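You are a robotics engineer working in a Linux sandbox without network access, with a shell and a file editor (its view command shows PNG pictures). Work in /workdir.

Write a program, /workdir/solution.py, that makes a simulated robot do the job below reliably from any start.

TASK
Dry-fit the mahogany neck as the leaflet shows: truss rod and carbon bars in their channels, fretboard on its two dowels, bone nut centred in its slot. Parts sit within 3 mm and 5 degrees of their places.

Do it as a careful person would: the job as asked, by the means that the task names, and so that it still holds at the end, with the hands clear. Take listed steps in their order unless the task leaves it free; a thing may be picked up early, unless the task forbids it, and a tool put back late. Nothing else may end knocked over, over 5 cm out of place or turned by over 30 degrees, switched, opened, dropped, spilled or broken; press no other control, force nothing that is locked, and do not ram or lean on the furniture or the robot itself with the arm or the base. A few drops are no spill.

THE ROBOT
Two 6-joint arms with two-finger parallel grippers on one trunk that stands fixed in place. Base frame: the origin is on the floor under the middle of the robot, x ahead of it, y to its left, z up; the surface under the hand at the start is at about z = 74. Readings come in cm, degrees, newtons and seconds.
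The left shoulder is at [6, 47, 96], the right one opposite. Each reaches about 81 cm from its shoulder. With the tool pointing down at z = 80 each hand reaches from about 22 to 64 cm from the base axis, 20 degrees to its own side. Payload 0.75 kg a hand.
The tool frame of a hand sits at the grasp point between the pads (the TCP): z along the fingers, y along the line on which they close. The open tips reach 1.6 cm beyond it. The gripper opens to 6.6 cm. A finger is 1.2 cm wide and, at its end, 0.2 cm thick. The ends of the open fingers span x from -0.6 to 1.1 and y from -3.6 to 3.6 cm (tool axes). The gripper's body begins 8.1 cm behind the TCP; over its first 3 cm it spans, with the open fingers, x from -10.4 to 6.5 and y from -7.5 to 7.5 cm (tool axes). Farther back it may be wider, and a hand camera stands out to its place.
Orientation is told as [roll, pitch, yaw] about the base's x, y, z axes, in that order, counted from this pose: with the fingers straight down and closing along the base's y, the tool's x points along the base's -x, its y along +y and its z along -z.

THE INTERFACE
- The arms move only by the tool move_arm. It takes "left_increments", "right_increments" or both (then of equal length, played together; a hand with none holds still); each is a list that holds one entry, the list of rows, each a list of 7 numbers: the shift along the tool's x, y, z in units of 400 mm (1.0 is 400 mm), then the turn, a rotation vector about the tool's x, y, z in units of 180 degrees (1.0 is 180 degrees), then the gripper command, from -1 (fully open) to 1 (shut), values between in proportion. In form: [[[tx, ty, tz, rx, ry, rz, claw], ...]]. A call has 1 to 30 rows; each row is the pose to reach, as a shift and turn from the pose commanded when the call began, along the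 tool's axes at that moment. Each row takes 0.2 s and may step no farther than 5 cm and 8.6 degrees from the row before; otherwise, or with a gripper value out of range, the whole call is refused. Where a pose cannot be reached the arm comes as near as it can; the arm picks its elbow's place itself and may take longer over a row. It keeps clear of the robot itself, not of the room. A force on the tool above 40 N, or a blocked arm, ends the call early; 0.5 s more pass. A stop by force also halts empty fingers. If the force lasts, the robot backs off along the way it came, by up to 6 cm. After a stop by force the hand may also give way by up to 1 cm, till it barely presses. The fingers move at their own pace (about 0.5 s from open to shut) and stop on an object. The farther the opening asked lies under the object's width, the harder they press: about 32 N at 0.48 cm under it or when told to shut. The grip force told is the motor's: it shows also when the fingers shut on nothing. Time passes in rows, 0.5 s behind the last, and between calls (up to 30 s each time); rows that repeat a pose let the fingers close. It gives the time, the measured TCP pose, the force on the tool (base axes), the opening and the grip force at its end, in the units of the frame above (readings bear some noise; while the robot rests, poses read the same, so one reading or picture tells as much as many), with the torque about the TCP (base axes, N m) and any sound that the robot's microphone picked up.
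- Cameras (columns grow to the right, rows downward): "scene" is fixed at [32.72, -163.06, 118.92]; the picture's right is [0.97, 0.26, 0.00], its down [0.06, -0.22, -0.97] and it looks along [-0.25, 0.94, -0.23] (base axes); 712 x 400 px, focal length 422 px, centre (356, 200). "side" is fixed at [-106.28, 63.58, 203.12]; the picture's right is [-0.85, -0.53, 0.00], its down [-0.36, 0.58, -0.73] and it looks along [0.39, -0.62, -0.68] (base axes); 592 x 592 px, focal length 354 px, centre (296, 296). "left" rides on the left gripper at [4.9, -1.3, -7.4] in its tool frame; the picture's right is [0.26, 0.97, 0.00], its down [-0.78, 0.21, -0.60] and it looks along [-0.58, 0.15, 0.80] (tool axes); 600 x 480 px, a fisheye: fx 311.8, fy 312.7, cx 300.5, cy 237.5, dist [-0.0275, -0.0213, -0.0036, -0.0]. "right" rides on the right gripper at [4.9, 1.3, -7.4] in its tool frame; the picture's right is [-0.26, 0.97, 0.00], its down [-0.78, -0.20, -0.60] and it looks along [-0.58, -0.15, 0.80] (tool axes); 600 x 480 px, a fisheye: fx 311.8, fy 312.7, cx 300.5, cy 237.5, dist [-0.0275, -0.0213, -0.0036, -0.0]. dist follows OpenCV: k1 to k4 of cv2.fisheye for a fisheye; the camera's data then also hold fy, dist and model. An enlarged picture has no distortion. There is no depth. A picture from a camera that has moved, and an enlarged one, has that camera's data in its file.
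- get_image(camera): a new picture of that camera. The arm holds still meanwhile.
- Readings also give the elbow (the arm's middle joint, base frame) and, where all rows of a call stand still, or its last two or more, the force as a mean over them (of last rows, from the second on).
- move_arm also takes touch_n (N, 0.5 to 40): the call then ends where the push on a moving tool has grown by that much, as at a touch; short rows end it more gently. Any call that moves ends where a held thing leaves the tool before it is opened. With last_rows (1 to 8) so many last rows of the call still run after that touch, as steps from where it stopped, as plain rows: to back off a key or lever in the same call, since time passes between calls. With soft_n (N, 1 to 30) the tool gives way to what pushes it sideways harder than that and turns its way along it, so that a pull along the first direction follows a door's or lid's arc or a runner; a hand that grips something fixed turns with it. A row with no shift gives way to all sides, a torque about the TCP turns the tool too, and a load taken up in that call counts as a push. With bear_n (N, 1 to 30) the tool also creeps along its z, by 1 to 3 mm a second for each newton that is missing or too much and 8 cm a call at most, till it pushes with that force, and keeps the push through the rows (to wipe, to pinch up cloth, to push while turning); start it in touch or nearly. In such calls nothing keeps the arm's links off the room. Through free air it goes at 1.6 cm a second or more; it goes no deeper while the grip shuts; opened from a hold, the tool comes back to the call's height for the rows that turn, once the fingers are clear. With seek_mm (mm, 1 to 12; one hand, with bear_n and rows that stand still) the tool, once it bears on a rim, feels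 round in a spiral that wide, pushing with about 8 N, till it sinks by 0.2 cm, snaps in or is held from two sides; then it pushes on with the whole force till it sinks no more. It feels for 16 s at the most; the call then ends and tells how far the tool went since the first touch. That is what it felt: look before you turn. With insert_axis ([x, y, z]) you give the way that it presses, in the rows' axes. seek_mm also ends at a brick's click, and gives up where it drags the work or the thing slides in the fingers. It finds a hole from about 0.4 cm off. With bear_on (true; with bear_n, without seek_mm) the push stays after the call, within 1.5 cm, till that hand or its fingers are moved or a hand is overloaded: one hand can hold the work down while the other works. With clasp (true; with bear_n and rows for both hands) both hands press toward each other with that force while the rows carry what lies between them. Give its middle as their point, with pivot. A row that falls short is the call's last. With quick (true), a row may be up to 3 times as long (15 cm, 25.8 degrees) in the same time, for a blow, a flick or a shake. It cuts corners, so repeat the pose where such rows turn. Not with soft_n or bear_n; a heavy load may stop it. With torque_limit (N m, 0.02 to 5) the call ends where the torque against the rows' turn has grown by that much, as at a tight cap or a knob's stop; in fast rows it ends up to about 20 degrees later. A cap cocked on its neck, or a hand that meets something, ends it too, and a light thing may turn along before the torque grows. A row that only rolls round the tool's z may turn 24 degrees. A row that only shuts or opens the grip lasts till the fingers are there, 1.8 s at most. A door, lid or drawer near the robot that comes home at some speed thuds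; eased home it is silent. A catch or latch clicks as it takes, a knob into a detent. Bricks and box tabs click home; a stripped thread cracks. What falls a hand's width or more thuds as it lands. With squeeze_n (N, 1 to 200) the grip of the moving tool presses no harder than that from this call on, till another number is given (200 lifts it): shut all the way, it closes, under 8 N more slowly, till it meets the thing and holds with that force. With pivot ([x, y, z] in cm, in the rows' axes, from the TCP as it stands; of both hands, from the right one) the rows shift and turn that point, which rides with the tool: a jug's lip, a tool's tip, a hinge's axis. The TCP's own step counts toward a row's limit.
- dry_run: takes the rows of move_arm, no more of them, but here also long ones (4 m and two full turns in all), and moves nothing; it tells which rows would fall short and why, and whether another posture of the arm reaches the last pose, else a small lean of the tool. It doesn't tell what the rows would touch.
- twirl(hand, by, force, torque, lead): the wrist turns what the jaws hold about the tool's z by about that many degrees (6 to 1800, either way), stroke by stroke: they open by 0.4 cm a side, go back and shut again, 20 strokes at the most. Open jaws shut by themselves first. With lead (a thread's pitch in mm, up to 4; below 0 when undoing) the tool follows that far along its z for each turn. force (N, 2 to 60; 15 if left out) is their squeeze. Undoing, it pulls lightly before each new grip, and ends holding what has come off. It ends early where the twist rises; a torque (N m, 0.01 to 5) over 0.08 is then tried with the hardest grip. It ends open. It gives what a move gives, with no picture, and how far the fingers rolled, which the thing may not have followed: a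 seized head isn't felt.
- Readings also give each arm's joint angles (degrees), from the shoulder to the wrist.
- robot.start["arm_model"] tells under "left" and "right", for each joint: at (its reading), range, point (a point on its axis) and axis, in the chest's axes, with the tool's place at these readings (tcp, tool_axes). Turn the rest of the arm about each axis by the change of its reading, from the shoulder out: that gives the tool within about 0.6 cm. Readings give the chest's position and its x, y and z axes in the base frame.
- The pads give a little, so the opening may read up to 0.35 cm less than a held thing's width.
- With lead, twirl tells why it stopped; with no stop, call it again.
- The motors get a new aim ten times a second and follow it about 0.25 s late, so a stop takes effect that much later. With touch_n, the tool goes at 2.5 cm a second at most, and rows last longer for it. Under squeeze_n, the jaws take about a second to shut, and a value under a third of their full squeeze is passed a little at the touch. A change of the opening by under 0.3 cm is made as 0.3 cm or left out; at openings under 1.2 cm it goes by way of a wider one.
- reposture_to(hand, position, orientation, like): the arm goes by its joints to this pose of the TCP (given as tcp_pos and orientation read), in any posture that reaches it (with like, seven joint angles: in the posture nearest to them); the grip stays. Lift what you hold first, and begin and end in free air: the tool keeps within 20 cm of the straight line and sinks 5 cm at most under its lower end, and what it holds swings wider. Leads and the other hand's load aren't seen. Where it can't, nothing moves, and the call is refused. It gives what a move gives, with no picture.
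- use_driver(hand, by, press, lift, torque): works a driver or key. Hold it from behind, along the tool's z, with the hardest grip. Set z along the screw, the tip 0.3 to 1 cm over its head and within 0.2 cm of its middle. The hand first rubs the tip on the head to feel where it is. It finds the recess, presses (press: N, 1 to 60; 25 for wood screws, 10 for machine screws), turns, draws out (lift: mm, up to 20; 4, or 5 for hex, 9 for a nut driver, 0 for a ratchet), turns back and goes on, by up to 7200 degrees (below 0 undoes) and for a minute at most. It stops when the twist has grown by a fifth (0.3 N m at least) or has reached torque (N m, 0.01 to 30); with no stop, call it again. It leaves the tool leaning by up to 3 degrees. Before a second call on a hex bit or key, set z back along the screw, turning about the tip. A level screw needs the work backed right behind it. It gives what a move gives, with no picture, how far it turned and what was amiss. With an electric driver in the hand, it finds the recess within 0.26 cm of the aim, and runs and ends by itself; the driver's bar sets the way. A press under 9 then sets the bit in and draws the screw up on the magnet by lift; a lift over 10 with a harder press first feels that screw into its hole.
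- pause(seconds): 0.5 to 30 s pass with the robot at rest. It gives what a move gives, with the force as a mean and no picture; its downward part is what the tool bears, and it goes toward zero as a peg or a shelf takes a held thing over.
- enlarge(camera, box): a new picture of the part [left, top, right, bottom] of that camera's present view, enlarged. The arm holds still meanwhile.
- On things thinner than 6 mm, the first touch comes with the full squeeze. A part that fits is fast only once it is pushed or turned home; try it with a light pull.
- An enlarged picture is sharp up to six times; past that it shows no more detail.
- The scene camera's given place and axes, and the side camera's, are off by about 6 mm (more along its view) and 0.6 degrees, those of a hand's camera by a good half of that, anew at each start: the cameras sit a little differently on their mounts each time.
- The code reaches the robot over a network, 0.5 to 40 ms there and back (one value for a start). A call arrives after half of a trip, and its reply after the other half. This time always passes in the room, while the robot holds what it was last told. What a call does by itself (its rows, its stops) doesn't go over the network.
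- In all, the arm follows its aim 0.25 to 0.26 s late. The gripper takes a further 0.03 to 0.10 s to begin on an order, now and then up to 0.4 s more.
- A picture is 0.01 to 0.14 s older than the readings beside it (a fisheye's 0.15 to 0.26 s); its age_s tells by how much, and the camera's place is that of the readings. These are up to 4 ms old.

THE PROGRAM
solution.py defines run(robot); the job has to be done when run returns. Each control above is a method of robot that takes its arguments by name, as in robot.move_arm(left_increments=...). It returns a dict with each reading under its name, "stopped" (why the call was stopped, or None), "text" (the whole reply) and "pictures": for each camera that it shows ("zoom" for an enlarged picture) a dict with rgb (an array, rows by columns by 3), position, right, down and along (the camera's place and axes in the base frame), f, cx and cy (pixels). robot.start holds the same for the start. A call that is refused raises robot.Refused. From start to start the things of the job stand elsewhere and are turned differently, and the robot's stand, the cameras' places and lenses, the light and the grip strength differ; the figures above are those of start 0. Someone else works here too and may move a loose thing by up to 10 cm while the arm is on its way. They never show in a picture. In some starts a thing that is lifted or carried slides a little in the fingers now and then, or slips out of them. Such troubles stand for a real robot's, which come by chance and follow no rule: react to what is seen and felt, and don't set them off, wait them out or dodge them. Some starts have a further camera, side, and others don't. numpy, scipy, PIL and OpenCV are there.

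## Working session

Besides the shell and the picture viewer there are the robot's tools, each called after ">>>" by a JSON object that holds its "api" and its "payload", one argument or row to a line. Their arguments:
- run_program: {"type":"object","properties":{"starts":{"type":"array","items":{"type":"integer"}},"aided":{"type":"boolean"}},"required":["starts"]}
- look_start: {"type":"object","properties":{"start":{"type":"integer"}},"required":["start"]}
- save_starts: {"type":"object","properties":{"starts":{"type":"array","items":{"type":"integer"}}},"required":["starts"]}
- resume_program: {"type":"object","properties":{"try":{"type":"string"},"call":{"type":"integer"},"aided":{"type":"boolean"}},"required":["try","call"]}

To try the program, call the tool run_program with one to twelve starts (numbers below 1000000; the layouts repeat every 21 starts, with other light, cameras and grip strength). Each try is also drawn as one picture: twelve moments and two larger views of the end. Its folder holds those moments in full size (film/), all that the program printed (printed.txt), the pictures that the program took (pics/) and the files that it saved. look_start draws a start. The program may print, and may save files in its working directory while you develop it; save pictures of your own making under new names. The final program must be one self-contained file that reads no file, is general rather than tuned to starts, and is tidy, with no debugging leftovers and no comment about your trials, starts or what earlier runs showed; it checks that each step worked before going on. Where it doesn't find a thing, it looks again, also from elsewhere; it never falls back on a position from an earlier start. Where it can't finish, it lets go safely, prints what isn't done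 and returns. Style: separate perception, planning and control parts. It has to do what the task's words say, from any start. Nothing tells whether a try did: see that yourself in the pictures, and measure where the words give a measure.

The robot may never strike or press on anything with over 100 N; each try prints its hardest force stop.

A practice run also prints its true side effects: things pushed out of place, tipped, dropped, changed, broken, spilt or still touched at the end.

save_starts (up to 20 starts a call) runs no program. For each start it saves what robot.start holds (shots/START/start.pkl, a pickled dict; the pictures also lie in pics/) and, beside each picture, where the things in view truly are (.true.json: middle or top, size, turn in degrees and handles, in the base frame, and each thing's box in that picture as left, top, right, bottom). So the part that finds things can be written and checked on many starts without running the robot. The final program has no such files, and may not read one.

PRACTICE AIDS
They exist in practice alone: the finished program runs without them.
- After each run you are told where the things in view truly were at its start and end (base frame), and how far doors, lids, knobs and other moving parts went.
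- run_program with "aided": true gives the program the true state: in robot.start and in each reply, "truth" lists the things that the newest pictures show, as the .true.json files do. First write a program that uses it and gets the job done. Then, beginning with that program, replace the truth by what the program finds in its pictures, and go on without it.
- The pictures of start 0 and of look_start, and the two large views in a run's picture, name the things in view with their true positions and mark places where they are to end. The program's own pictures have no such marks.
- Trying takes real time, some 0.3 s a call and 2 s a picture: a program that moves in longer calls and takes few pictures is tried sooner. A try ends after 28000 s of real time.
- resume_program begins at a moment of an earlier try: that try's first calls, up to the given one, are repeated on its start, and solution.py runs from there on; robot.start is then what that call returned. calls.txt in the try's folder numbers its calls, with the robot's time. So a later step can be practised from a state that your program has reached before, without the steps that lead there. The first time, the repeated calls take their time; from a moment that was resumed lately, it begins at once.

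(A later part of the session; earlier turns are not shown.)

```bash
cd /workdir; cat src/50_planning.py
```

```text
# ======================================================================================================
# Planning: postures, clearances, routes, viewpoints and grasps
# ======================================================================================================
FINGER_POINTS = np.vstack([FINGER[0].wires(0.3), FINGER[1].wires(1.2)])
PALM_POINTS = np.vstack([solid.wires(2.0) for solid in (*PALM, LENS_HOUSING)])


def strain(q):
    """How awkward postures are: about 0 if easy, infinite if out of range or near a singularity."""
    q = q / DEG
    margins = np.stack([100 - abs(q[..., 0]), 68.2 - q[..., 1], q[..., 1] + 40, q[..., 2] - 24, 155 - q[..., 2],
                        120 - abs(q[..., 3]), q[..., 4] - 16, 118 - q[..., 4], 165 - abs(q[..., 5])], axis=-1)
    return np.where(margins.min(axis=-1) > 0, np.exp(-np.maximum(margins, 0) / 6).sum(axis=-1), np.inf)


def gripper_solids(tool, opening):
    return [solid.at(tool) for solid in (*finger_solids(opening), *PALM, LENS_HOUSING)]


def finger_points(opening):
    return np.vstack([carry(place, FINGER_POINTS) for place in finger_places(opening)])


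def arm_balls(linkage, q):
    """Balls that enclose an arm: centres in the base frame, and radii."""
    tool, joints, _ = linkage.chain(q)
    links = [joints[..., a, :] * (1 - t) + joints[..., a + 1, :] * t for a in (1, 2) for t in (0.25, 0.5, 0.75, 1)]
    hand = carry(tool, [(0, 0, -15), (0, 4.5, -9.5), (0, -4.5, -9.5), (-7.5, 0, -12), (4, 0, -9), (0, 0, -3)])
    return np.concatenate([np.stack(links, axis=-2), hand], axis=-2), np.r_[[4.5] * 8, 5, 4.5, 4.5, 4, 3.5, 5.5]


def arm_gap(hand, q, other, other_q):
    (mine, radii), (theirs, _) = arm_balls(hand.linkage, q), arm_balls(other.linkage, other_q)
    return (norm(mine[..., None, :] - theirs) - radii[:, None] - radii).min(axis=(-1, -2))


def home_posture(hand):
    return hand.linkage.inverse(pose((26, 0.85 * hand.linkage.shoulder[1], 100), turn(np.pi, Y)))


def joint_steps(start, end):
    count = int(np.ceil(np.max(abs(end - start) / (np.array([3, 3, 4, 6, 6, 7]) * DEG)))) + 1
    return np.linspace(start, end, count + 1)[1:]


def plan_route(hand, goal, solids, other):
    """Joint readings that lead up, across and down to a tool pose, as low as is safe; None if there are none."""
    start, joints = hand.tool, hand.calibration.joints
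    body = np.vstack([finger_points(hand.opening)[::3], PALM_POINTS])
    if hand.held:
        wires = carry(hand.held.hold, hand.held.shape.wires[::3])
        body = np.vstack([body, wires, wires - hand.held.overhang * start[2, :3]])
    slight = norm(twist_between(start, goal, origin(start))[3:]) < 50 * DEG
    for height in (0, 5.5, 7, 9, 12, 16):
        top, over = (shifted(end, Z * max(0, height - carry(end, body)[:, 2].min())) for end in (start, goal))
        if slight:
            across = joints(between(top, over, 3, 6 * DEG))
        else:
            across = joint_steps(joints(top), joints(over))
        if not np.isfinite(strain(across)).all():
            across = joint_steps(joints(top), joints(over))
        if clearance(carry(hand.calibration.tool(across), body), [BENCH, *solids]) < 1.8:
            continue
        path = np.vstack([joints(between(start, top, 1.2, DEG)), across, joints(between(over, goal, 1.2, DEG))])
        gaps = arm_gap(hand, path, other, other.q)
        if np.isfinite(strain(path[len(path) // 2:])).all() and gaps.min() > min(3.0, gaps[0] - 0.5):
            return path
    return None


def sight_information(camera, shape, place, screens):
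    """What a sharp picture of this camera would tell about a shape's pose, leaving aside its apparent size."""
    eye, edges = origin(camera), placed(shape.edges[shape.edges["spacing"] > 0.03 * min(shape.size.max(), 20)], place)
    facing = dot(edges["faces"], (edges["point"] - eye)[:, None]) < 0
    edges = edges[(facing[:, 0] != facing[:, 1]) & (unit(edges["point"] - eye) @ camera[:3, 2] > 0.75)]
    for solid in screens:
        edges = edges[~solid.hides(eye, edges["point"], -0.05)]
    sight = edges["point"] - eye
    across = np.cross(unit(sight), edges["tangent"])
    slopes = np.column_stack([across, np.cross(edges["point"] - origin(place), across), np.sign(dot(across, edges["inward"]))])
    slopes /= np.hypot(0.08, 0.004 * norm(sight))[:, None]
    full = slopes.T @ slopes
    return full[:6, :6] - np.outer(full[6, :6], full[6, :6]) / (full[6, 6] + shape.fuzz ** -2)


def viewpoints(hand, spot, solids, other, other_postures):
    """Safe tool poses that show a spot clear of the fingers: (eye, tool pose, effort) for each eye."""
    sights = np.array([turn(around * DEG, Z) @ turn(-up * DEG, Y) @ X
                       for up in (28, 40, 54, 70, 84) for around in range(0, 360, 24 if up < 60 else 60)])
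    eyes = np.vstack([spot + distance * sights for distance in (20, 27, 36, 47)])
    ahead = unit(spot - eyes)
    level = unit(np.cross(ahead, Z))
    upright = np.stack([np.cross(level, ahead), level, ahead], axis=-1)
    rotations = upright[:, None] @ turn(np.arange(8) * np.pi / 4, Z) @ turn(14 * DEG, Y)
    tools = pose(eyes[:, None] - rotations @ origin(hand.mount), rotations)
    q = hand.calibration.joints(tools, rounds=0)
    effort = 2 * strain(q) + 0.15 * norm(q - hand.q) + 0.3 * abs(q[..., 3])
    landmarks = carry(inverse(tools), [(0, y, NECK_TOP) for y in (-31, -26, -18, -8, 2, 10, 15, 22, 29)])
    shown = unit(landmarks - origin(hand.mount)) @ hand.mount[:3, 2] > 0.72
    for finger in finger_solids(FULL_OPENING):
        shown &= ~finger.hides(origin(hand.mount), landmarks, 0.2)
    effort += 0.25 * (~shown).sum(axis=-1)
    for other_q in other_postures:
        effort[arm_gap(hand, q, other, other_q) < 6] = np.inf
    body, found = np.vstack([finger_points(FULL_OPENING)[::12], PALM_POINTS[::3]]), []
    for eye, choices, efforts in zip(eyes, tools, effort):
        tool = choices[efforts.argmin()]
        points = carry(tool, body)
        if efforts.min() < 5 and points[:, 2].min() > 9 and clearance(points, solids) > 2.9:
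            found.append((eye, tool, efforts.min()))
    return found


def best_viewpoints(observer, worker, shape, place, marks, slack, solids):
    """Two rankings of tool poses, whose best together best make up for what the worker's camera cannot tell.

    The observer turns to the first of the marks, and all of them are to be found within their slack.
    """
    marks = carry(place, marks)
    screens = [solid for solid in solids if solid.distance(marks).min() < 10] + gripper_solids(worker.tool, worker.opening)
    known = 0.5 * sight_information(worker.tool @ worker.mount, shape, place, screens) + np.diag(spread(0.3, 4) ** -2)
    options = viewpoints(observer, marks[0], solids, worker, [worker.q])
    if not options:
        return []
    eyes, tools, efforts = map(np.array, zip(*options))
    gains = np.array([sight_information(tool @ observer.mount, shape, place, screens) for tool in tools])
    slopes = point_slopes(marks - origin(place)) / np.ravel(slack)[:, None]
    errors = np.einsum("ij,abji->ab", slopes.T @ slopes, np.linalg.inv(known + gains + gains[:, None]))
    efforts += norm(eyes - marks[0]) / 15
    costs = 4 * np.log(errors) + efforts + efforts[:, None] + 1.5 * dot(*np.broadcast_arrays(
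        unit(eyes - marks[0]), unit(eyes - marks[0])[:, None])) ** 2
    pair = sorted(np.unravel_index(costs.argmin(), costs.shape), key=lambda i: -norm(origin(tools[i] - observer.tool)))
    return [tools[np.argsort(costs[partner])[:5]] for partner in pair]


def open_width(width):
    return min(FULL_OPENING, width + 1.0)


def roomy_width(tool, width, solids):
    """An opening that keeps the fingers as far from a part as from what is around it."""
    wider = (min(FULL_OPENING, width + 2 * gap) for gap in (1.4, 1.1, 0.8))
    return next((opening for opening in wider if clearance(carry(tool, finger_points(opening)), solids) > (opening - width) / 3),
                open_width(width))


def way_out(tool):
    """The steepest way up along which the pads keep their distance from what lies between them."""
    return unit(Z - tool[2, 1] * tool[:3, 1])


def finger_room(tool, width, solids):
    """The fingers' least distance from the solids between gripping and letting go."""
    return clearance(carry(tool, np.vstack([finger_points(width), finger_points(open_width(width))])), [BENCH, *solids])


def crowding(tool, width, solids, least):
    """A cost for gripping or letting go at a pose; infinite if the hand has no room there."""
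    room, above = finger_room(tool, width, solids), shifted(tool, 2.4 * way_out(tool))
    if room < least or finger_room(above, width, solids) < 0.7 or clearance(carry(tool, PALM_POINTS), [BENCH, *solids]) < 1:
        return np.inf
    return 0.1 / (max(room, 0) + 0.1)


@dataclass
class Transfer:
    """A way to bring a part elsewhere: the hand, the grasp, and the part's equivalent poses that go with it."""
    cost: float = np.inf
    hand: object = None
    grasp: np.ndarray = None
    start: np.ndarray = None
    goal: np.ndarray = None


def plan_transfer(hands, kind, start, goal, solids, seat, limit=25.0):
    """The cheapest grasp that both takes a part from its start and sinks it far enough into its goal."""
    best, raised = Transfer(limit), max(seat - (0.1 if kind.long else 0.18), 0.05) * Z
    grasps = kind.grasps if seat else np.concatenate([kind.grasps, *kind.rough_grasps])
    for hand in hands:
        ends = []
        for place, lift in ((start, 0 * Z), (goal, raised)):
            places = place @ kind.symmetries
            tools = shifted(places @ grasps["tool"][:, None], lift)
            costs = np.full(tools.shape[:2], np.inf)
            steep = tools[..., 2, 2] < -0.52
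            costs[steep] = strain(hand.calibration.joints(tools[steep], rounds=1)) + (1 + tools[steep][:, 2, 2])
            ends.append((places, tools, costs))
        bounds = grasps["cost"] + ends[0][2].min(axis=1) + ends[1][2].min(axis=1)
        for index in np.argsort(bounds)[:250]:
            if bounds[index] >= best.cost:
                break
            grasp, chosen = grasps[index], []
            total = grasp["cost"]
            for (places, tools, costs), least in zip(ends, (0.06, 0.02)):
                cheapest = np.inf, None
                for variant in np.argsort(costs[index]):
                    if total + costs[index, variant] < best.cost and costs[index, variant] < cheapest[0]:
                        cost = costs[index, variant] + crowding(tools[index, variant], grasp["width"], solids, least)
                        cheapest = min(cheapest, (cost, places[variant]), key=lambda entry: entry[0])
                total += cheapest[0]
                chosen.append(cheapest[1])
            if total < best.cost:
                best = Transfer(total, hand, grasp, *chosen)
    return best if best.hand else Transfer()


def release_height(tool, width, solids, most):
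    """How far above its pose at the goal the tool has to stop, so that the fingers touch nothing."""
    heights = np.arange(0, most + 0.3, 0.03)
    return next((height for height in heights if finger_room(shifted(tool, height * Z), width, solids) > 0.03), np.inf)


def fingertip_poses(spots, headings):
    """Tool poses with the tips' lower corner at one of the spots, and the pads closing along x turned by a heading."""
    leans = np.array([turn(heading * DEG, Z) @ POINTING_DOWN @ turn(pitch * DEG, Y)
                      for heading in headings for pitch in signed(15, 22, 30, 40, 48, 54)])
    corners = TIP - np.outer(np.sign(np.round(leans[:, 2, 0], 3)), X) * np.ptp(TIP_X) / 2
    return np.concatenate([pose(spot - dot(leans, corners[:, None]), leans) for spot in spots])


def plan_touch(hands, tools, opening, solids, room=-1.0, onward=0 * Z):
    """The hand and the one of the tool poses that suit each other best, with room to go onward by a shift."""
    costs = np.array([strain(hand.calibration.joints(tools, rounds=1)) for hand in hands]) + 8 * (1 + tools[:, 2, 2])
    for hand, index in zip(*np.unravel_index(np.argsort(costs, axis=None)[:np.isfinite(costs).sum()], costs.shape)):
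        ends = shifted(tools[index], np.outer((0, 1), onward))
        fingers, palms = carry(ends, finger_points(opening)), carry(ends, PALM_POINTS).reshape(-1, 3)
        if min(clearance(fingers[0], solids), clearance(fingers[1], NECK.solids)) > room:
            if clearance(palms, [BENCH, *solids]) > 1:
                return hands[hand], tools[index]
    raise OutOfReach("no hand can reach there")


def free_travel(tool, opening, way, solids):
    """How far the fingers can go along a way before they meet one of the solids."""
    fingers = carry(tool, finger_points(opening))
    return next((step for step in np.arange(0, 2, 0.05) if clearance(fingers + step * way, solids) < 0), 0.0)


class Swing:
    """Turns about the far cross bar of the fretboard's rest, which take the near one toward a shoulder."""
    OPENING = 3.0

    def __init__(self, rest, shoulder):
        self.way, self.along = (axis * np.sign(axis @ (shoulder - origin(rest))) for axis in rest[:3, :2].T)
        self.pivot, self.end = (origin(rest) + side * BOARD_SPAN * self.along for side in (-1, 1))

    def __call__(self, place, distance):
        return twisted(place, np.r_[0 * Z, np.cross(self.along, self.way) * distance / (2 * BOARD_SPAN)], self.pivot)

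    def room(self, points, most, solids):
        """How far the near cross bar can go before one of the points comes close to a solid."""
        clear = (clearance(carry(self(pose(), distance), points), solids) > 0.2 for distance in np.arange(0.1, most, 0.1))
        return 0.1 * len(list(itertools.takewhile(bool, clear)))

    def plan_pull(self, hands, solids, distance):
        """The hand, and its pose before the end of the near cross bar, for a pull by a distance."""
        heading = np.arctan2(self.along[1], self.along[0]) / DEG
        tools = fingertip_poses([self.end + (BOARD_REST.size[0] / 2 + 0.8) * self.way + 0.45 * Z], (heading, heading + 180))
        return plan_touch(hands, tools, self.OPENING, solids, 0.15, (distance - 0.6) * self.way)

    def longest_pull(self, hands, solids, most):
        """How far a hand has room to pull."""
        for distance in np.arange(most, 0.5, -0.3):
            with suppress(OutOfReach):
                self.plan_pull(hands, solids, distance)
                return distance
        return 0.0


def fetching_cost(hands, kind, start, solids):
    """How hard it is to bring a part to its goal, at once or by way of a relay."""
    goal = kind.goals[0]
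    direct = plan_transfer(hands, kind, start, goal, solids, kind.seat, kind.ease).cost
    return min(direct, plan_transfer(hands, kind, start, shifted(goal, 6 * Z), solids, 0).cost + 1)


def resting_places(part, rod_rest, solids, attitude=UPRIGHT):
    """Free places near the robot where a part can be put down, the likeliest first."""
    shape, places = part.shape, []
    height = -(shape.corners @ attitude[2]).min()
    if not part.kind.long:
        spots = sorted(itertools.product(range(-20, -7, 3), range(-28, 29, 4)), key=lambda spot: abs(spot[1] - 12))
        places = [pose((*spot, height), turn(yaw * DEG, Z) @ attitude) for spot in spots for yaw in (90, 45, 135, 0)]
    elif rod_rest is not None:
        rotation = UPRIGHT if rod_rest[1, 1] > 0 else HALF_TURN
        places = [rod_rest @ pose((x, y, ROD_REST.size[2] + height), rotation) for y in signed(4) for x in signed(2.5, 1.3)]
    points, least = np.vstack([shape.wires * (share, 1, 1) for share in (0.2, 0.6, 1)]), 0.1 if part.kind.long else 2.5
    free = (place for place in places if clearance(carry(shifted(place, 0.15 * Z), points), solids) > least)
    return list(itertools.islice(free, 40))


def flush_hold(hold, shape):
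    """A part's pose in the tool frame once the pads have tipped it flush with them."""
    normal, foot = hold[:3, abs(hold[1, :3]).argmax()], point(hold, -Z * shape.size[2] / 2)
    return twisted(hold, np.r_[0 * Z, np.cross(normal, Y) * np.sign(normal[1])], foot)


def canted(hand, place, foot):
    """A pose for the held part, rolled about its foot no more than the arm needs."""
    part = hand.held
    cants = np.array(part.kind.cants) * DEG
    places = twisted(place, np.outer(cants, np.r_[0 * Z, place[:3, 1]]), foot)
    return places[(strain(hand.calibration.joints(places @ inverse(part.hold))) + (cants / 0.14) ** 2).argmin()]


def entry_pose(hand, goal, marks, onward):
    """Where the held part is offered to its goal."""
    kind, lead = hand.held.kind, point(goal, marks[0])
    shift, lean = kind.seat * Z - kind.backoff * onward, np.cross(Z, unit(lead - point(goal, marks[1]))) * kind.lean * DEG
    return canted(hand, twisted(goal, np.r_[shift, lean], lead), lead + shift)


def easiest_pose(hand, place, solids):
    """Of the held part's equivalent poses at a place, the one that suits the hand best; None if none does."""
    part = hand.held
    places = place @ part.kind.symmetries
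    tools = places @ inverse(part.hold)
    costs = strain(hand.calibration.joints(tools)) + [crowding(tool, part.width, solids, -0.3) for tool in tools]
    return places[costs.argmin()] if np.isfinite(costs.min()) else None


def wiggle(across, depth, radius=0.3):
    """Shifts that rock a part down in a way that dies out: to and fro across a groove, or else in circles."""
    shares = np.arange(1, 25) / 24
    sway = (turn(6 * np.pi * shares, Z) @ X) * (across if any(across) else 1)
    return radius * sway * np.minimum(1, np.minimum(6 * shares, 3 * (1 - shares)))[:, None] - np.outer(shares, depth * Z)


def feeling(across, attempt):
    """Where to offer a long part beside its seat, and the shifts that then take it in: down, with a wiggle or with a rub."""
    down = np.outer(np.arange(1, 5) * 0.1, -Z)
    if not any(across):
        return 0 * Z, np.vstack([down[:3], down[2] + wiggle(across, 0.35, 0.3 + 0.06 * (attempt % 3))])
    if attempt % 3 == 0:
        return 0 * Z, np.outer(np.arange(1, 8) * 0.1, -Z)
    across, shares = np.array(across, float), np.arange(1, 13) / 12
    over = down[-1] + np.outer(shares, 0.8 * across - 0.3 * Z)
    return -0.15 * across, np.vstack([down, over, over[-1] - np.outer(shares[2::3], 0.55 * across + 0.1 * Z)])


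def scatter(across, attempt):
    """Where to offer a small part beside its seat: at first right on it, then a little off in ever new directions."""
    return 0.07 * min(1, attempt / 2) * (turn(2.4 * attempt, Z) @ Y) * (across if any(across) else 1)
```

```bash
cd /workdir; cat src/60_control.py src/70_workshop.py
```

```text
# ======================================================================================================
# Control: moves a hand in spite of its soft, sticky joints, and takes its pictures
# ======================================================================================================
class Hand:
    """One arm with its gripper and camera. Each joint has some play from friction, a sag, and a stiffness in N cm."""
    PLAY = np.array([0.22, 0.75, 0.4, 0.2, 0.12, 0.25]) * DEG
    SAG = np.array([0, -0.55, 0.2, 0, -0.2, 0]) * DEG
    STIFFNESS = np.array([10, 28, 23, 3, 11, 2]) * 1000.0

    def __init__(self, robot, side):
        start = robot.start
        self.robot, self.side = robot, side
        self.linkage = Linkage(start["arm_model"][side], np.array(start["chest position"]))
        self.calibration = Calibration(self.linkage, np.eye(4))
        self.read(start)
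        self.command = self.linkage.forward(self.q)
        self.claw = -1.0
        self.bias, self.adrift, self.stopped = self.SAG, False, False
        self.held, self.busy, self.partner = None, False, None
        self.told_mount = inverse(self.command) @ View(start["pictures"][side]).reported
        self.mount = self.told_mount

    def read(self, reply):
        """Takes the joint angles from a reply, refined by its finer reading of the pose."""
        side = self.side
        self.angles = list(reply[f"{side}_joint angles"])
        q = np.array(self.angles)[JOINTS] * DEG * self.linkage.signs
        turned = Rotation.from_euler("xyz", reply[f"{side}_orientation"], degrees=True).as_matrix()
        told, tool = pose(reply[f"{side}_tcp_pos"], turned @ np.diag([-1.0, 1, -1])), self.linkage.forward(q)
        weights = 1 / spread(0.008, 0.04)
        slopes = np.vstack([self.linkage.jacobian(q) * weights[:, None], np.eye(6) * weights[-1]])
        misses = np.r_[twist_between(tool, told, origin(tool)) * weights, np.zeros(6)]
        self.q = q + np.linalg.lstsq(slopes, misses, rcond=None)[0]
        self.opening, self.squeeze = reply[f"{side}_grip_width"], reply[f"{side}_grasp_force"]

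    @property
    def tool(self):
        return self.calibration.tool(self.q)

    def send(self, commands, claws=None, **limit):
        """Plays commanded poses (base frame), with rows put in where a step would be too long.

        A stop is a setback, unless a limit on the force is given.
        """
        rows, last = [], self.command
        for command, claw in zip(commands, [self.claw] * len(commands) if claws is None else claws):
            rows += [(step, claw) for step in between(last, command, 4.5, 8 * DEG)]
            last = command
        for first in range(0, len(rows), 30):
            poses, grips = zip(*rows[first:first + 30])
            steps = inverse(self.command) @ np.array(poses)
            table = np.column_stack([origin(steps) / 40, rotvec(steps[:, :3, :3]) / np.pi, grips])
            reply = self.robot.move_arm(**{f"{self.side}_increments": [table.tolist()]}, **limit)
            self.command, self.claw = poses[-1], grips[-1]
            self.read(reply)
            self.partner.read(reply)
            halt = reply["stopped"] or next((key for key in reply if "out of reach" in key), None)
            if halt:
                self.note("halt", self, reply)
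                self.command, self.adrift, self.stopped = self.linkage.forward(self.q), True, True
                if limit:
                    return
                raise Trouble(f"the {self.side} arm stopped: {halt}")

    def follow(self, path, free=True):
        """Moves through joint readings, leading each joint by its sag and its friction."""
        commands, last, heading = [], self.q, np.zeros(6)
        for q in path:
            heading = np.clip(heading + (q - last) / (0.15 * DEG), -1, 1)
            commands.append(q + self.bias + heading * self.PLAY)
            last = q
        self.send(self.linkage.forward(np.array(commands)))
        if free and self.adrift:
            self.command, self.adrift = self.linkage.forward(commands[-1] + self.q - path[-1]), False
        elif free:
            self.bias = self.bias + np.clip(path[-1] - self.q, -DEG, DEG) * 0.7

    def start_afresh(self, q):
        """Goes to a posture close by, with the fingers down, by an absolute order: a stop leaves the commanded pose in doubt."""
        command = self.linkage.forward(q)
        with suppress(self.robot.Refused):
            self.read(self.robot.reposture_to(hand=self.side, position=origin(command).tolist(), orientation=[0, 0, 0],
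                                              like=self.angles))
            self.command, self.bias, self.adrift, self.stopped = command, self.SAG, False, False

    def glide(self, goal, step=1.5, pivot=None, free=True):
        """Moves the tool in a straight line."""
        self.follow(self.calibration.joints(between(self.tool, goal, step, 4 * DEG, pivot)), free)

    def rise(self, height, up=Z):
        """Draws the tool back in a straight line, slowly at first, as far as the arm can follow."""
        steps = np.minimum(np.cumsum(np.minimum(0.15 * 2.0 ** np.arange(16), 1.5)), height)
        path = self.calibration.joints(shifted(self.tool, np.outer(np.unique(steps), up)))
        self.follow(path, free=False)

    def nudge(self, shifts, **limit):
        """Plays plain shifts from the present command; unlike turns, they leave the wrist's joints at rest."""
        self.send(shifted(self.command, np.array(shifts) @ self.calibration.mounting()[:3, :3]), **limit)

    def slide(self, shift):
        """Nudges the tool on till it has truly moved by a small shift."""
        goal, way = origin(self.tool) + shift, unit(shift)
        for _ in range(5 + int(norm(shift) / 0.2)):
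            rest = (goal - origin(self.tool)) @ way
            if rest < 0.06:
                return
            self.nudge(np.outer((0.5, 1), min(rest, 0.25) * way))

    def push(self, depth, force):
        """Goes straight down, by no more than the depth, till it pushes with the force."""
        self.nudge(np.outer(np.linspace(0, depth, 26)[1:], -Z), touch_n=force)

    def sink(self, spot, depth, across, sway, most, gate=0.0):
        """Wiggles a spot of the tool down from free air by a depth, and returns how far it got.

        While it sticks, the push grows up to the most, but only once it has sunk past the gate. Soft joints would turn
        a plain shift into a slanting push, so each one is led by as much as it gives under a straight one.
        """
        axes, linkage = self.calibration.mounting()[:3, :3], self.linkage
        lever = (spot - origin(self.tool)) @ axes
        give = linkage.jacobian(self.q).T @ np.r_[-Z, np.cross(lever, -Z)] / self.STIFFNESS
        local, aim, force = point(inverse(self.tool), spot), self.command, 0.0
        self.nudge(np.outer(np.arange(1, 6) * 0.1, -Z))
        sunk = spot[2] - point(self.tool, local)[2]
        while sunk < depth - 0.1 and force <= (most if sunk > gate else 3):
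            loaded = linkage.forward(linkage.inverse(shifted(aim, -sunk * Z)) + force * give)
            self.send(shifted(loaded, wiggle(across, min(0.3, depth - sunk + 0.05), sway) @ axes), touch_n=40)
            before, sunk = sunk, spot[2] - point(self.tool, local)[2]
            self.note("sank", force, point(self.tool, local) - spot)
            force += (sunk < before + 0.06 or sunk <= gate) * (3 + 0.3 * force)
        self.send([shifted(aim, -sunk * Z)] * 2)
        return sunk

    def settle(self, marks, targets, slack, up=Z, tries=36, first=1):
        """Lands again and again in the same way, correcting its aim ever less, till points of the tool meet their targets."""
        back = self.calibration.mounting()[:3, :3].T
        aside = back.T @ np.cross(Z, unit(origin(self.command) - self.linkage.shoulder))
        path = np.array([rise * up - off * aside for rise, off in
                         ((1.2, 0.1), (2.4, 0.6), (2.4, 0.6), (1.6, 0.3), (0.8, 0), (0.4, 0), (0.2, 0), (0, 0))])
        last = np.zeros(6)
        for attempt in range(tries):
            tool = self.tool
            misses = (targets - carry(tool, marks)) / slack
            self.note("land", attempt, misses * slack)
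            if attempt >= first and abs(misses).max() < 1 + 0.07 * attempt:
                return
            slopes = point_slopes(carry(tool, marks) - origin(tool)) / np.ravel(slack)[:, None]
            damping = np.diag(spread(1.0, 0.25) ** -2)
            twist = np.linalg.solve(slopes.T @ slopes + damping, slopes.T @ misses.ravel())
            far = abs(misses * slack).max() > 0.7 and (slopes @ twist) @ (slopes @ last) > 0
            twist = last = twist * (1 if attempt < 2 or far else max(0.3, 1 / attempt))
            aim = twisted(self.command, (twist.reshape(2, 3) @ back.T).ravel(), origin(self.command))
            self.send(shifted(aim, path @ back.T))
        raise Trouble(f"the {self.side} hand does not come to its place")

    def note(self, *what):
        pass

    def rest(self):
        self.send([self.command] * 2)

    def grip(self, opening):
        claw = float(np.clip(1 - 2 * opening / FULL_OPENING, -1, 1))
        if claw != self.claw:
            self.send([self.command] * 4, [claw] * 4)

    def picture(self, box=None):
        """A view, placed by the calibration; with a box, an enlarged one."""
        reply = self.robot.enlarge(camera=self.side, box=box) if box else self.robot.get_image(camera=self.side)
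        view = View(reply["pictures"]["zoom" if box else self.side])
        view.q = self.q = self.linkage.inverse(view.reported @ inverse(self.told_mount))
        view.fingers = [solid.at(inverse(self.mount)) for solid in finger_solids(self.opening)]
        view.place = self.calibration.tool(view.q) @ self.mount
        return view

    def zoom(self, wide, spot, radius):
        """Enlarges the part of the wide view that shows so many cm around a spot."""
        half = float(np.clip(radius * wide.focal / norm(spot - wide.eye), 50, 150))
        centre = np.clip(wide.pixels(spot), half, (wide.width - half, wide.height - half))
        return self.picture([*map(float, centre - half), *map(float, centre + half)])
# ======================================================================================================
# The workshop: both hands, what is known of the bench, and how that knowledge is got
# ======================================================================================================
class Workshop:
    """The two hands and what is known of the things on the bench."""
    SURVEY = (((0, 24), (0, 0)), ((-17, 27), (-11, 6)), ((-16, 8), (-12, -4)), ((-13, 18), (10, 0)),
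              ((-10, -4), (0, -3)), ((9, 4), (-2, -4)), ((10, 26), (0, 8)), ((10, 16), (-14, 0)))

    def __init__(self, robot):
        self.hands = [Hand(robot, "right"), Hand(robot, "left")]
        self.hands[0].partner, self.hands[1].partner = self.hands[::-1]
        self.parts = [Part(kind) for kind in KINDS for _ in kind.goals]
        self.leaflet = leaflet_solid(np.array([(15, -35, 0), (15, 35, 0)]))
        self.stands = {}
        self.surveys = 0

    def solids(self, *without):
        """All known bodies on the bench, but for the given parts, stands or the neck."""
        things = [(shape, place) for shape, place in ((NECK, pose()), *self.stands.items()) if shape not in without]
        things += [(part.shape, part.place) for part in self.parts if part.place is not None and part not in without]
        deck = DECK.at(self.hands[0].calibration.mounting())
        return [self.leaflet, deck, *HARDWARE_TRAY, *(solid for shape, place in things for solid in shape.solids_at(place))]

    def screens(self, kind, part=None):
        """All that may hide a part. A long one that lies flush in its channel still shows its upper edges."""
        return self.solids(NECK, part) + [solid.grown(-0.13 * kind.long) for solid in NECK.solids]

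    def park(self, hand):
        """Takes an empty hand up and back to its own side."""
        home, route = home_posture(hand), None
        if hand.calibration.tools and norm(hand.q - home) > 5 * DEG:
            hand.rise(max(0.1, 9 - origin(hand.tool)[2]))
            route = plan_route(hand, hand.calibration.tool(home), self.solids(), hand.partner)
        hand.follow(joint_steps(hand.q, home) if route is None else route)
        if hand.stopped:
            hand.start_afresh(home)
        hand.grip(FULL_OPENING)

    def go(self, hand, *goals):
        """Moves a hand to the first of the tool poses that it can get to; if need be, free hands make way first."""
        for idle in (None, *(free for free in (hand.partner, hand) if not free.busy)):
            if idle:
                self.park(idle)
            routes = (plan_route(hand, goal, self.solids(hand.held), hand.partner) for goal in goals)
            route = next((route for route in routes if route is not None), None)
            if route is not None:
                return hand.follow(route)
        self.note("noway", hand, goals)
        raise Trouble(f"there is no way for the {hand.side} hand")

    def look(self, hand, spots=()):
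        """Takes a wide picture and enlargements of (spot, radius), and finds the hand's true pose from the neck.

        The last fit leaves out the jig's cross edges, since the neck has some play along it.
        """
        other = hand.partner
        arm = gripper_solids(other.tool, other.opening)
        wide = hand.picture()
        wide.screens = arm
        views = [wide] + [hand.zoom(wide, np.array(spot, float), radius) for spot, radius in spots
                          if wide.shows(spot + np.array([0 * Z, X, -X, Y, -Y]) * radius / 3, 25).sum() > 1]
        for view in views:
            view.screens = [solid.grown(0.06) for solid in self.solids(NECK)] + arm
            view.fingers += [finger.at(inverse(view.place) @ other.tool) for finger in finger_solids(other.opening)]
        tool, doubt = hand.calibration.tool(wide.q), hand.calibration.doubt(wide.q)
        error = np.sqrt(np.trace(doubt[:3, :3]) + np.trace(doubt[3:, 3:]) * wide.eye[2] ** 2)
        fit = fit_shape(views, NECK, pose(), 4 * doubt, narrowing(0.3), origin(tool))
        if error > 0.45 or fit.quality < 0.6:
            guess = search_neck(wide, pose(), 2 + min(2 * error, 4), np.arange(-4, 4.1, 1), (-3, 0, 3), 0.15)
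            second = fit_shape(views, NECK, guess, 4 * doubt + np.diag(spread(0.5, 1) ** 2), narrowing(0.5), origin(tool))
            fit = max(fit, second, key=lambda fit: fit.quality)
        self.note("look", hand, views, fit, error)
        correction = pose()
        if fit.quality > 0.55 and fit.count > 120:
            fit = fit_shape(views, BARE_NECK, fit.place, spread(0.15, 0.3), narrowing(0.15), origin(tool))
            correction, doubt = inverse(fit.place), np.linalg.inv(fit.information / 12 + np.linalg.inv(doubt))
            hand.calibration.learn(wide.q, correction @ tool, np.linalg.inv(fit.information + np.diag(spread(3, 6) ** -2)))
        for view in views:
            view.place, view.doubt, view.screens = correction @ view.place, repivoted(doubt, -origin(tool)), arm
        return views

    def note(self, *what):
        pass

    def calibrate_camera(self, hand):
        """Finds the camera's true place on the hand from the fingertips in its picture."""
        wide = hand.picture()
        tips = [hand.zoom(wide, point(hand.tool, (0.3, y, 1.0)), 1.7) for y in (-3.3, 3.3)]
        for view in tips:
            view.place, view.fingers = pose(), []
        shape = Shape([], fingertip_edges(hand.opening), fuzz=0.001)
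        for shift in sorted(itertools.product(signed(1), signed(1), signed(0.7, 1.4, 2.1)), key=norm):
            guess = shifted(inverse(hand.told_mount), np.multiply(shift, (0.45, 0.45, 1)))
            fit = fit_shape(tips, shape, guess, spread((0.4, 0.4, 0.8), 0.4), narrowing(0.6), 0 * Z)
            if fit.support > 0.85:
                hand.mount = inverse(fit.place)
                self.note("mount", twist_between(hand.told_mount, hand.mount, origin(hand.mount)), shift, fit.support)
                return True
        return False

    def sight_neck(self, hand, guesses, shift, closely):
        """Starts the hand's calibration afresh from a search for the neck; returns the fit."""
        wide, fits = hand.picture(), []
        fitted = [solid.grown(0.1) for part in self.parts if part.goal is not None for solid in part.shape.solids_at(part.goal)]
        shape = Shape(NECK.solids + fitted, NECK.edges, fuzz=NECK.fuzz)
        for guess in guesses:
            guess = search_neck(wide, guess, shift, np.arange(-15, 15.1, 1.5), (-3, 0, 3), 0.3)
            guess = search_neck(wide, guess, 3, np.arange(-2, 2.1, 0.5), (-2, -1, 0, 1, 2), 0.15)
            fits.append(fit_shape([wide], shape, guess, spread(1.5, 3), narrowing(0.6), wide.eye))
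            if fits[-1].quality > 0.75:
                break
        fit = max(fits, key=lambda fit: fit.support + fit.quality)
        if closely:
            spots = [point(fit.place, (0, y, NECK_TOP)) for y in ((13, 26) if self.end_of(hand) > 0 else (-29, -22))]
            views = [wide] + [hand.zoom(wide, spot, 7) for spot in spots]
            fit = fit_shape(views, shape, fit.place, spread(1.5, 3), narrowing(0.6), wide.eye)
        self.note("first", hand, [wide], fit)
        if fit.support > 0.55 and fit.count > 100:
            neck = inverse(hand.calibration.mounting()) @ fit.place
            seen = inverse(fit.place) @ hand.calibration.tool(wide.q)
            level = pose((*origin(neck)[:2], 74), turn(np.arctan2(neck[1, 0], neck[0, 0]), Z))
            hand.calibration = Calibration(hand.linkage, inverse(level))
            hand.calibration.learn(wide.q, seen, np.diag(spread(0.2, 0.4) ** 2))
        return fit

    def find_neck(self, hand):
        """Ties the hand's camera to its fingertips, and the arm to the neck."""
        side = np.sign(hand.linkage.shoulder[1])
        for x, y, lean in ((40, 16, 14), (44, 24, 20), (36, 8, 6), (40, 32, 12), (46, 12, 22), (30, 20, 0)):
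            hand.calibration = Calibration(hand.linkage, pose())
            tool = pose((x, side * y - 8, 98), turn(np.pi - lean * DEG, Y))
            hand.follow(joint_steps(hand.q, hand.linkage.inverse(tool)))
            hand.rest()
            if not self.calibrate_camera(hand):
                continue
            self.sight_neck(hand, [pose((53, -10, 74), turn(heading, Z)) for heading in (0, np.pi)], 24, False)
            if not hand.calibration.tools:
                continue
            self.view_from(hand, self.landmark(hand), 28 * Z)
            fit = self.sight_neck(hand, [pose()], 12, True)
            if fit.quality > 0.65 and fit.cross_count > 25:
                return
        hand.calibration = Calibration(hand.linkage, pose())
        raise Trouble("the neck was not found")

    def knows_neck(self, hand):
        """Tells whether the neck is where the hand's calibration has it."""
        if not hand.calibration.tools:
            return False
        spot = self.landmark(hand)
        self.view_from(hand, spot, 28 * Z)
        wide = hand.picture()
        wide.screens = [solid.grown(0.06) for solid in self.solids(NECK)]
        fits = (fit_shape([wide], shape, pose(), spread(0.4, 0.6), narrowing(0.5), wide.eye) for shape in (NECK, NECK_SURROUND))
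        return any(fit.quality > 0.6 and norm(point(fit.place, spot) - spot) < 0.4 for fit in fits)

    def landmark(self, hand):
        return np.array([-2, 21 * self.end_of(hand) - 3, NECK_TOP])

    def end_of(self, hand):
        """+1 for the hand at the neck's head, -1 for the one at its heel."""
        return np.sign(hand.linkage.shoulder[1] * hand.calibration.base[1, 1])

    def nearer_hand(self, spot):
        return min(self.hands, key=lambda hand: norm(point(hand.calibration.mounting(), hand.linkage.shoulder) - spot))

    def view_from(self, hand, spot, offset):
        """Brings the hand's camera near to a place beside a spot, and turns it to the spot."""
        other = hand.partner
        options = viewpoints(hand, spot, self.solids(), other, [other.q])
        options.sort(key=lambda option: option[2] + norm(option[0] - spot - offset) / 3)
        hand.grip(FULL_OPENING)
        self.go(hand, *(tool for _, tool, _ in options[:5]))
        hand.rest()

    def survey(self):
        """Pictures of the whole bench, each place from several sides, and from other sides at each call."""
        views, swing = [], turn(self.surveys * 100 * DEG, Z)
        self.surveys += 1
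        for hand in self.hands:
            self.park(hand.partner)
            if not self.knows_neck(hand):
                self.find_neck(hand)
            mirror = (1, self.end_of(hand), 1)
            for place, offset in self.SURVEY:
                spot = np.array([*place, 0.0]) * mirror
                self.view_from(hand, spot, swing @ (*offset, 27) * mirror)
                views += self.look(hand, [(spot + 6 * Y, 11), (spot - 6 * Y, 11)])
        return views

    def take_stock(self):
        """Finds the stands and every part that is not seated."""
        views = self.survey()
        loose = [part for part in self.parts if part.goal is None]
        for view in views:
            view.screens = NECK.solids[:3]
        chart = Chart(views)
        self.leaflet = chart.leaflet() or self.leaflet
        chart.erase(self.leaflet)
        for shape, yaws in ((BLOCK, np.arange(0, 90, 3)), (ROD_REST, np.arange(-90, 90, 2))):
            for score, place in chart.search(shape, yaws, [0], 4, [])[:1]:
                lift = place[2, 3] + shape.corners[:, 2].min()
                if score > 0.55 and lift < 0.35:
                    place = shifted(place, -lift * Z)
                    self.stands[shape] = fit_shape(near_views(views, shape, place), shape, place,
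                                                   spread((0.5, 0.5, 0.01), (0.01, 0.01, 3)), narrowing(0.6)).place
        for part in (part for part in loose if part.place is not None):
            part.earlier, part.place = part.place, None
        for kind in (BOARD_KIND, ROD_KIND, BAR_KIND, NUT_KIND, DOWEL_KIND):
            if kind is NUT_KIND:
                sticks = [carry(part.place, np.outer((-0.5, 0.5), part.shape.size * Y)) for part in self.parts
                          if part.kind in (ROD_KIND, BAR_KIND) and part.place is not None]
                for view in views:
                    view.screens = NECK.solids[:3]
                chart = Chart(views, sticks)
                chart.erase(self.leaflet)
            for part in (part for part in loose if part.kind is kind):
                part.place = self.identify(kind, chart, views, part.earlier)
                self.note("found", part)
                if kind is BOARD_KIND and BOARD_REST not in self.stands and part.place is not None:
                    self.stands[BOARD_REST] = pose(origin(part.place) * (1, 1, 0), levelled(part.place))

    def identify(self, kind, chart, views, earlier):
        """The pose of one more part of a kind, or None. A long one does not come to lie the other way round."""
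        for view in views:
            view.screens = self.screens(kind)
        for goal in kind.goals if kind is BAR_KIND else ():
            if clearance(origin(goal), self.solids(NECK)) > 0.1 and lies_flush(views, goal, 0.6):
                return goal
        solids = self.solids() + [underpinned(part.shape.solids_at(part.place)[0]) for part in self.parts
                                  if kind is DOWEL_KIND and part.kind is BOARD_KIND and part.place is not None]
        yaws = kind.yaws
        if earlier is not None and kind in (ROD_KIND, BOARD_KIND):
            yaws = yaws[turn(yaws * DEG, Z) @ Y @ earlier[:3, 1] > 0]
        found = chart.search(kind.shape, yaws, kind.tilts, 20 if kind.long else 40, solids)
        guesses = [place for score, place in found[:4 if kind.long else 10] if score > 0.15]
        guesses += [place @ pose(slide * Y) for place in guesses[:kind.long] for slide in (-1.2, -0.6, 0.6, 1.2)]
        guesses += [rolled_board(place, roll) for place in guesses[:kind is BOARD_KIND] for roll in (-30, -15, 15, 30)]
        if earlier is not None:
            guesses += [earlier, *(goal for goal in kind.goals if norm(origin(goal) - origin(earlier)) < 2.5)]
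        candidates = []
        for guess in guesses:
            near = near_views(views, kind.shape, guess)
            fit = fit_shape(near, kind.shape, guess, kind.doubt, narrowing(0.4))
            if kind is BOARD_KIND:
                slanting = fit_shape(near, BOARD, fit.place, spread(0.3, (4, 8, 1)), narrowing(0.4))
                fit = slanting if slanting.quality > fit.quality + 0.04 else fit
            others = self.solids(NECK)
            if clearance(origin(fit.place), others) > 0.1 and clearance(carry(fit.place, kind.shape.wires), others) > -0.38:
                candidates.append((fit.quality * min(1, fit.count / 30) + chart.score(kind.shape, fit.place), fit))
        for merit, fit in sorted(candidates, key=lambda entry: -entry[0])[:3]:
            self.note("candidate", kind, merit, fit)
            if not kind.long and merit > 0.5:
                fit = self.inspect(kind, fit.place)
            if fit.quality > 0.6 and merit > (0.9 if kind.long else 0.5):
                return fit.place
        return None

    def inspect(self, kind, place):
        """Fits a small part to close pictures from two sides."""
        hand = self.nearer_hand(origin(place))
        self.park(hand.partner)
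        views = []
        for offset in ((-14, 0, 20), (0, 16 * self.end_of(hand), 19)):
            self.view_from(hand, origin(place), np.array(offset))
            views += self.look(hand, [(origin(place), 4)])
        for view in views:
            view.screens = self.solids()
        fit = fit_shape(views, kind.shape, place, 2 * kind.doubt, narrowing(0.7))
        self.note("inspect", hand, views, fit, kind)
        return fit if fit.count > 30 else Fit(place, fit.information)

    def side_views(self, part, place):
        """Low views across both ends of a long part."""
        views = []
        for hand in self.hands:
            hand.busy = False
        for spot in carry(place, np.outer((-0.35, 0.35), part.shape.size * Y)):
            hand = self.nearer_hand(spot)
            way = (point(hand.calibration.mounting(), hand.linkage.shoulder) - spot) * X
            self.view_from(hand, spot, 18 * unit(way) + 12 * Z)
            views += self.look(hand, [(spot, 5)])
        for view in views:
            view.screens = view.screens + self.screens(part.kind, part)
        self.note("side", views, place)
        return views

    def pictures_of(self, worker, part, marks, slack, to_grip):
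        """Fresh views of a part, the other hand's from two sides and the worker's own.

        For a part that is to be gripped, they are placed by the worker's hand rather than by the neck.
        """
        kind, observer, looks = part.kind, worker.partner, []
        spots = [(spot, 3.5) for spot in carry(part.place, marks[:2 if kind.long else 1])]
        observer.grip(FULL_OPENING)
        for tools in best_viewpoints(observer, worker, kind.shape, part.place, marks, slack, self.solids(part)):
            with suppress(Trouble):
                self.go(observer, *tools)
                observer.rest()
                looks += [(worker.q, view) for view in self.look(observer, spots)]
        views = self.look(worker, spots + [(point(worker.tool, TIP), 3.5)] * kind.long)
        for then, view in looks:
            if worker.held is part:
                view.place = worker.tool @ inverse(worker.calibration.tool(then)) @ view.place
            view.doubt = view.doubt + to_grip * views[0].doubt
        for view in views if to_grip else ():
            view.place, view.doubt = worker.calibration.tool(view.q) @ worker.mount, np.zeros((6, 6))
        views += [view for _, view in looks]
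        for view in views:
            view.screens = view.screens + self.screens(kind, part)
        return views

    def measure(self, worker, part, marks, slack, doubt, pivot, others=(), to_grip=False):
        """Fits a part to fresh pictures: where it is thought to be, at the other poses, and where it may have slid to."""
        kind, held = part.kind, worker.held is part
        views = self.pictures_of(worker, part, marks, slack, to_grip)
        if held:
            part.place = worker.tool @ part.hold
        fit = max((fit_shape(views, kind.shape, place, doubt, narrowing(0.5), pivot) for place in (part.place, *others)),
                  key=lambda fit: fit.merit * fit.quality)
        needed = fit.merit + 0.25 * abs(fit.merit) + 5
        for twist in kind.slips if held and fit.quality < 0.7 else ():
            slid = fit_shape(views, kind.shape, worker.tool @ twisted(part.hold, twist, TIP), doubt, narrowing(0.5), pivot)
            if slid.merit > max(needed, fit.merit):
                fit = slid
            if fit.quality > 0.85:
                break
        self.note("measure", worker, views, fit, part)
        if fit.quality < 0.5 or fit.count < 15:
            raise Trouble(f"the {kind.name} is not where it should be")
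        part.place = fit.place
        if held:
            part.hold = inverse(worker.tool) @ part.place
```

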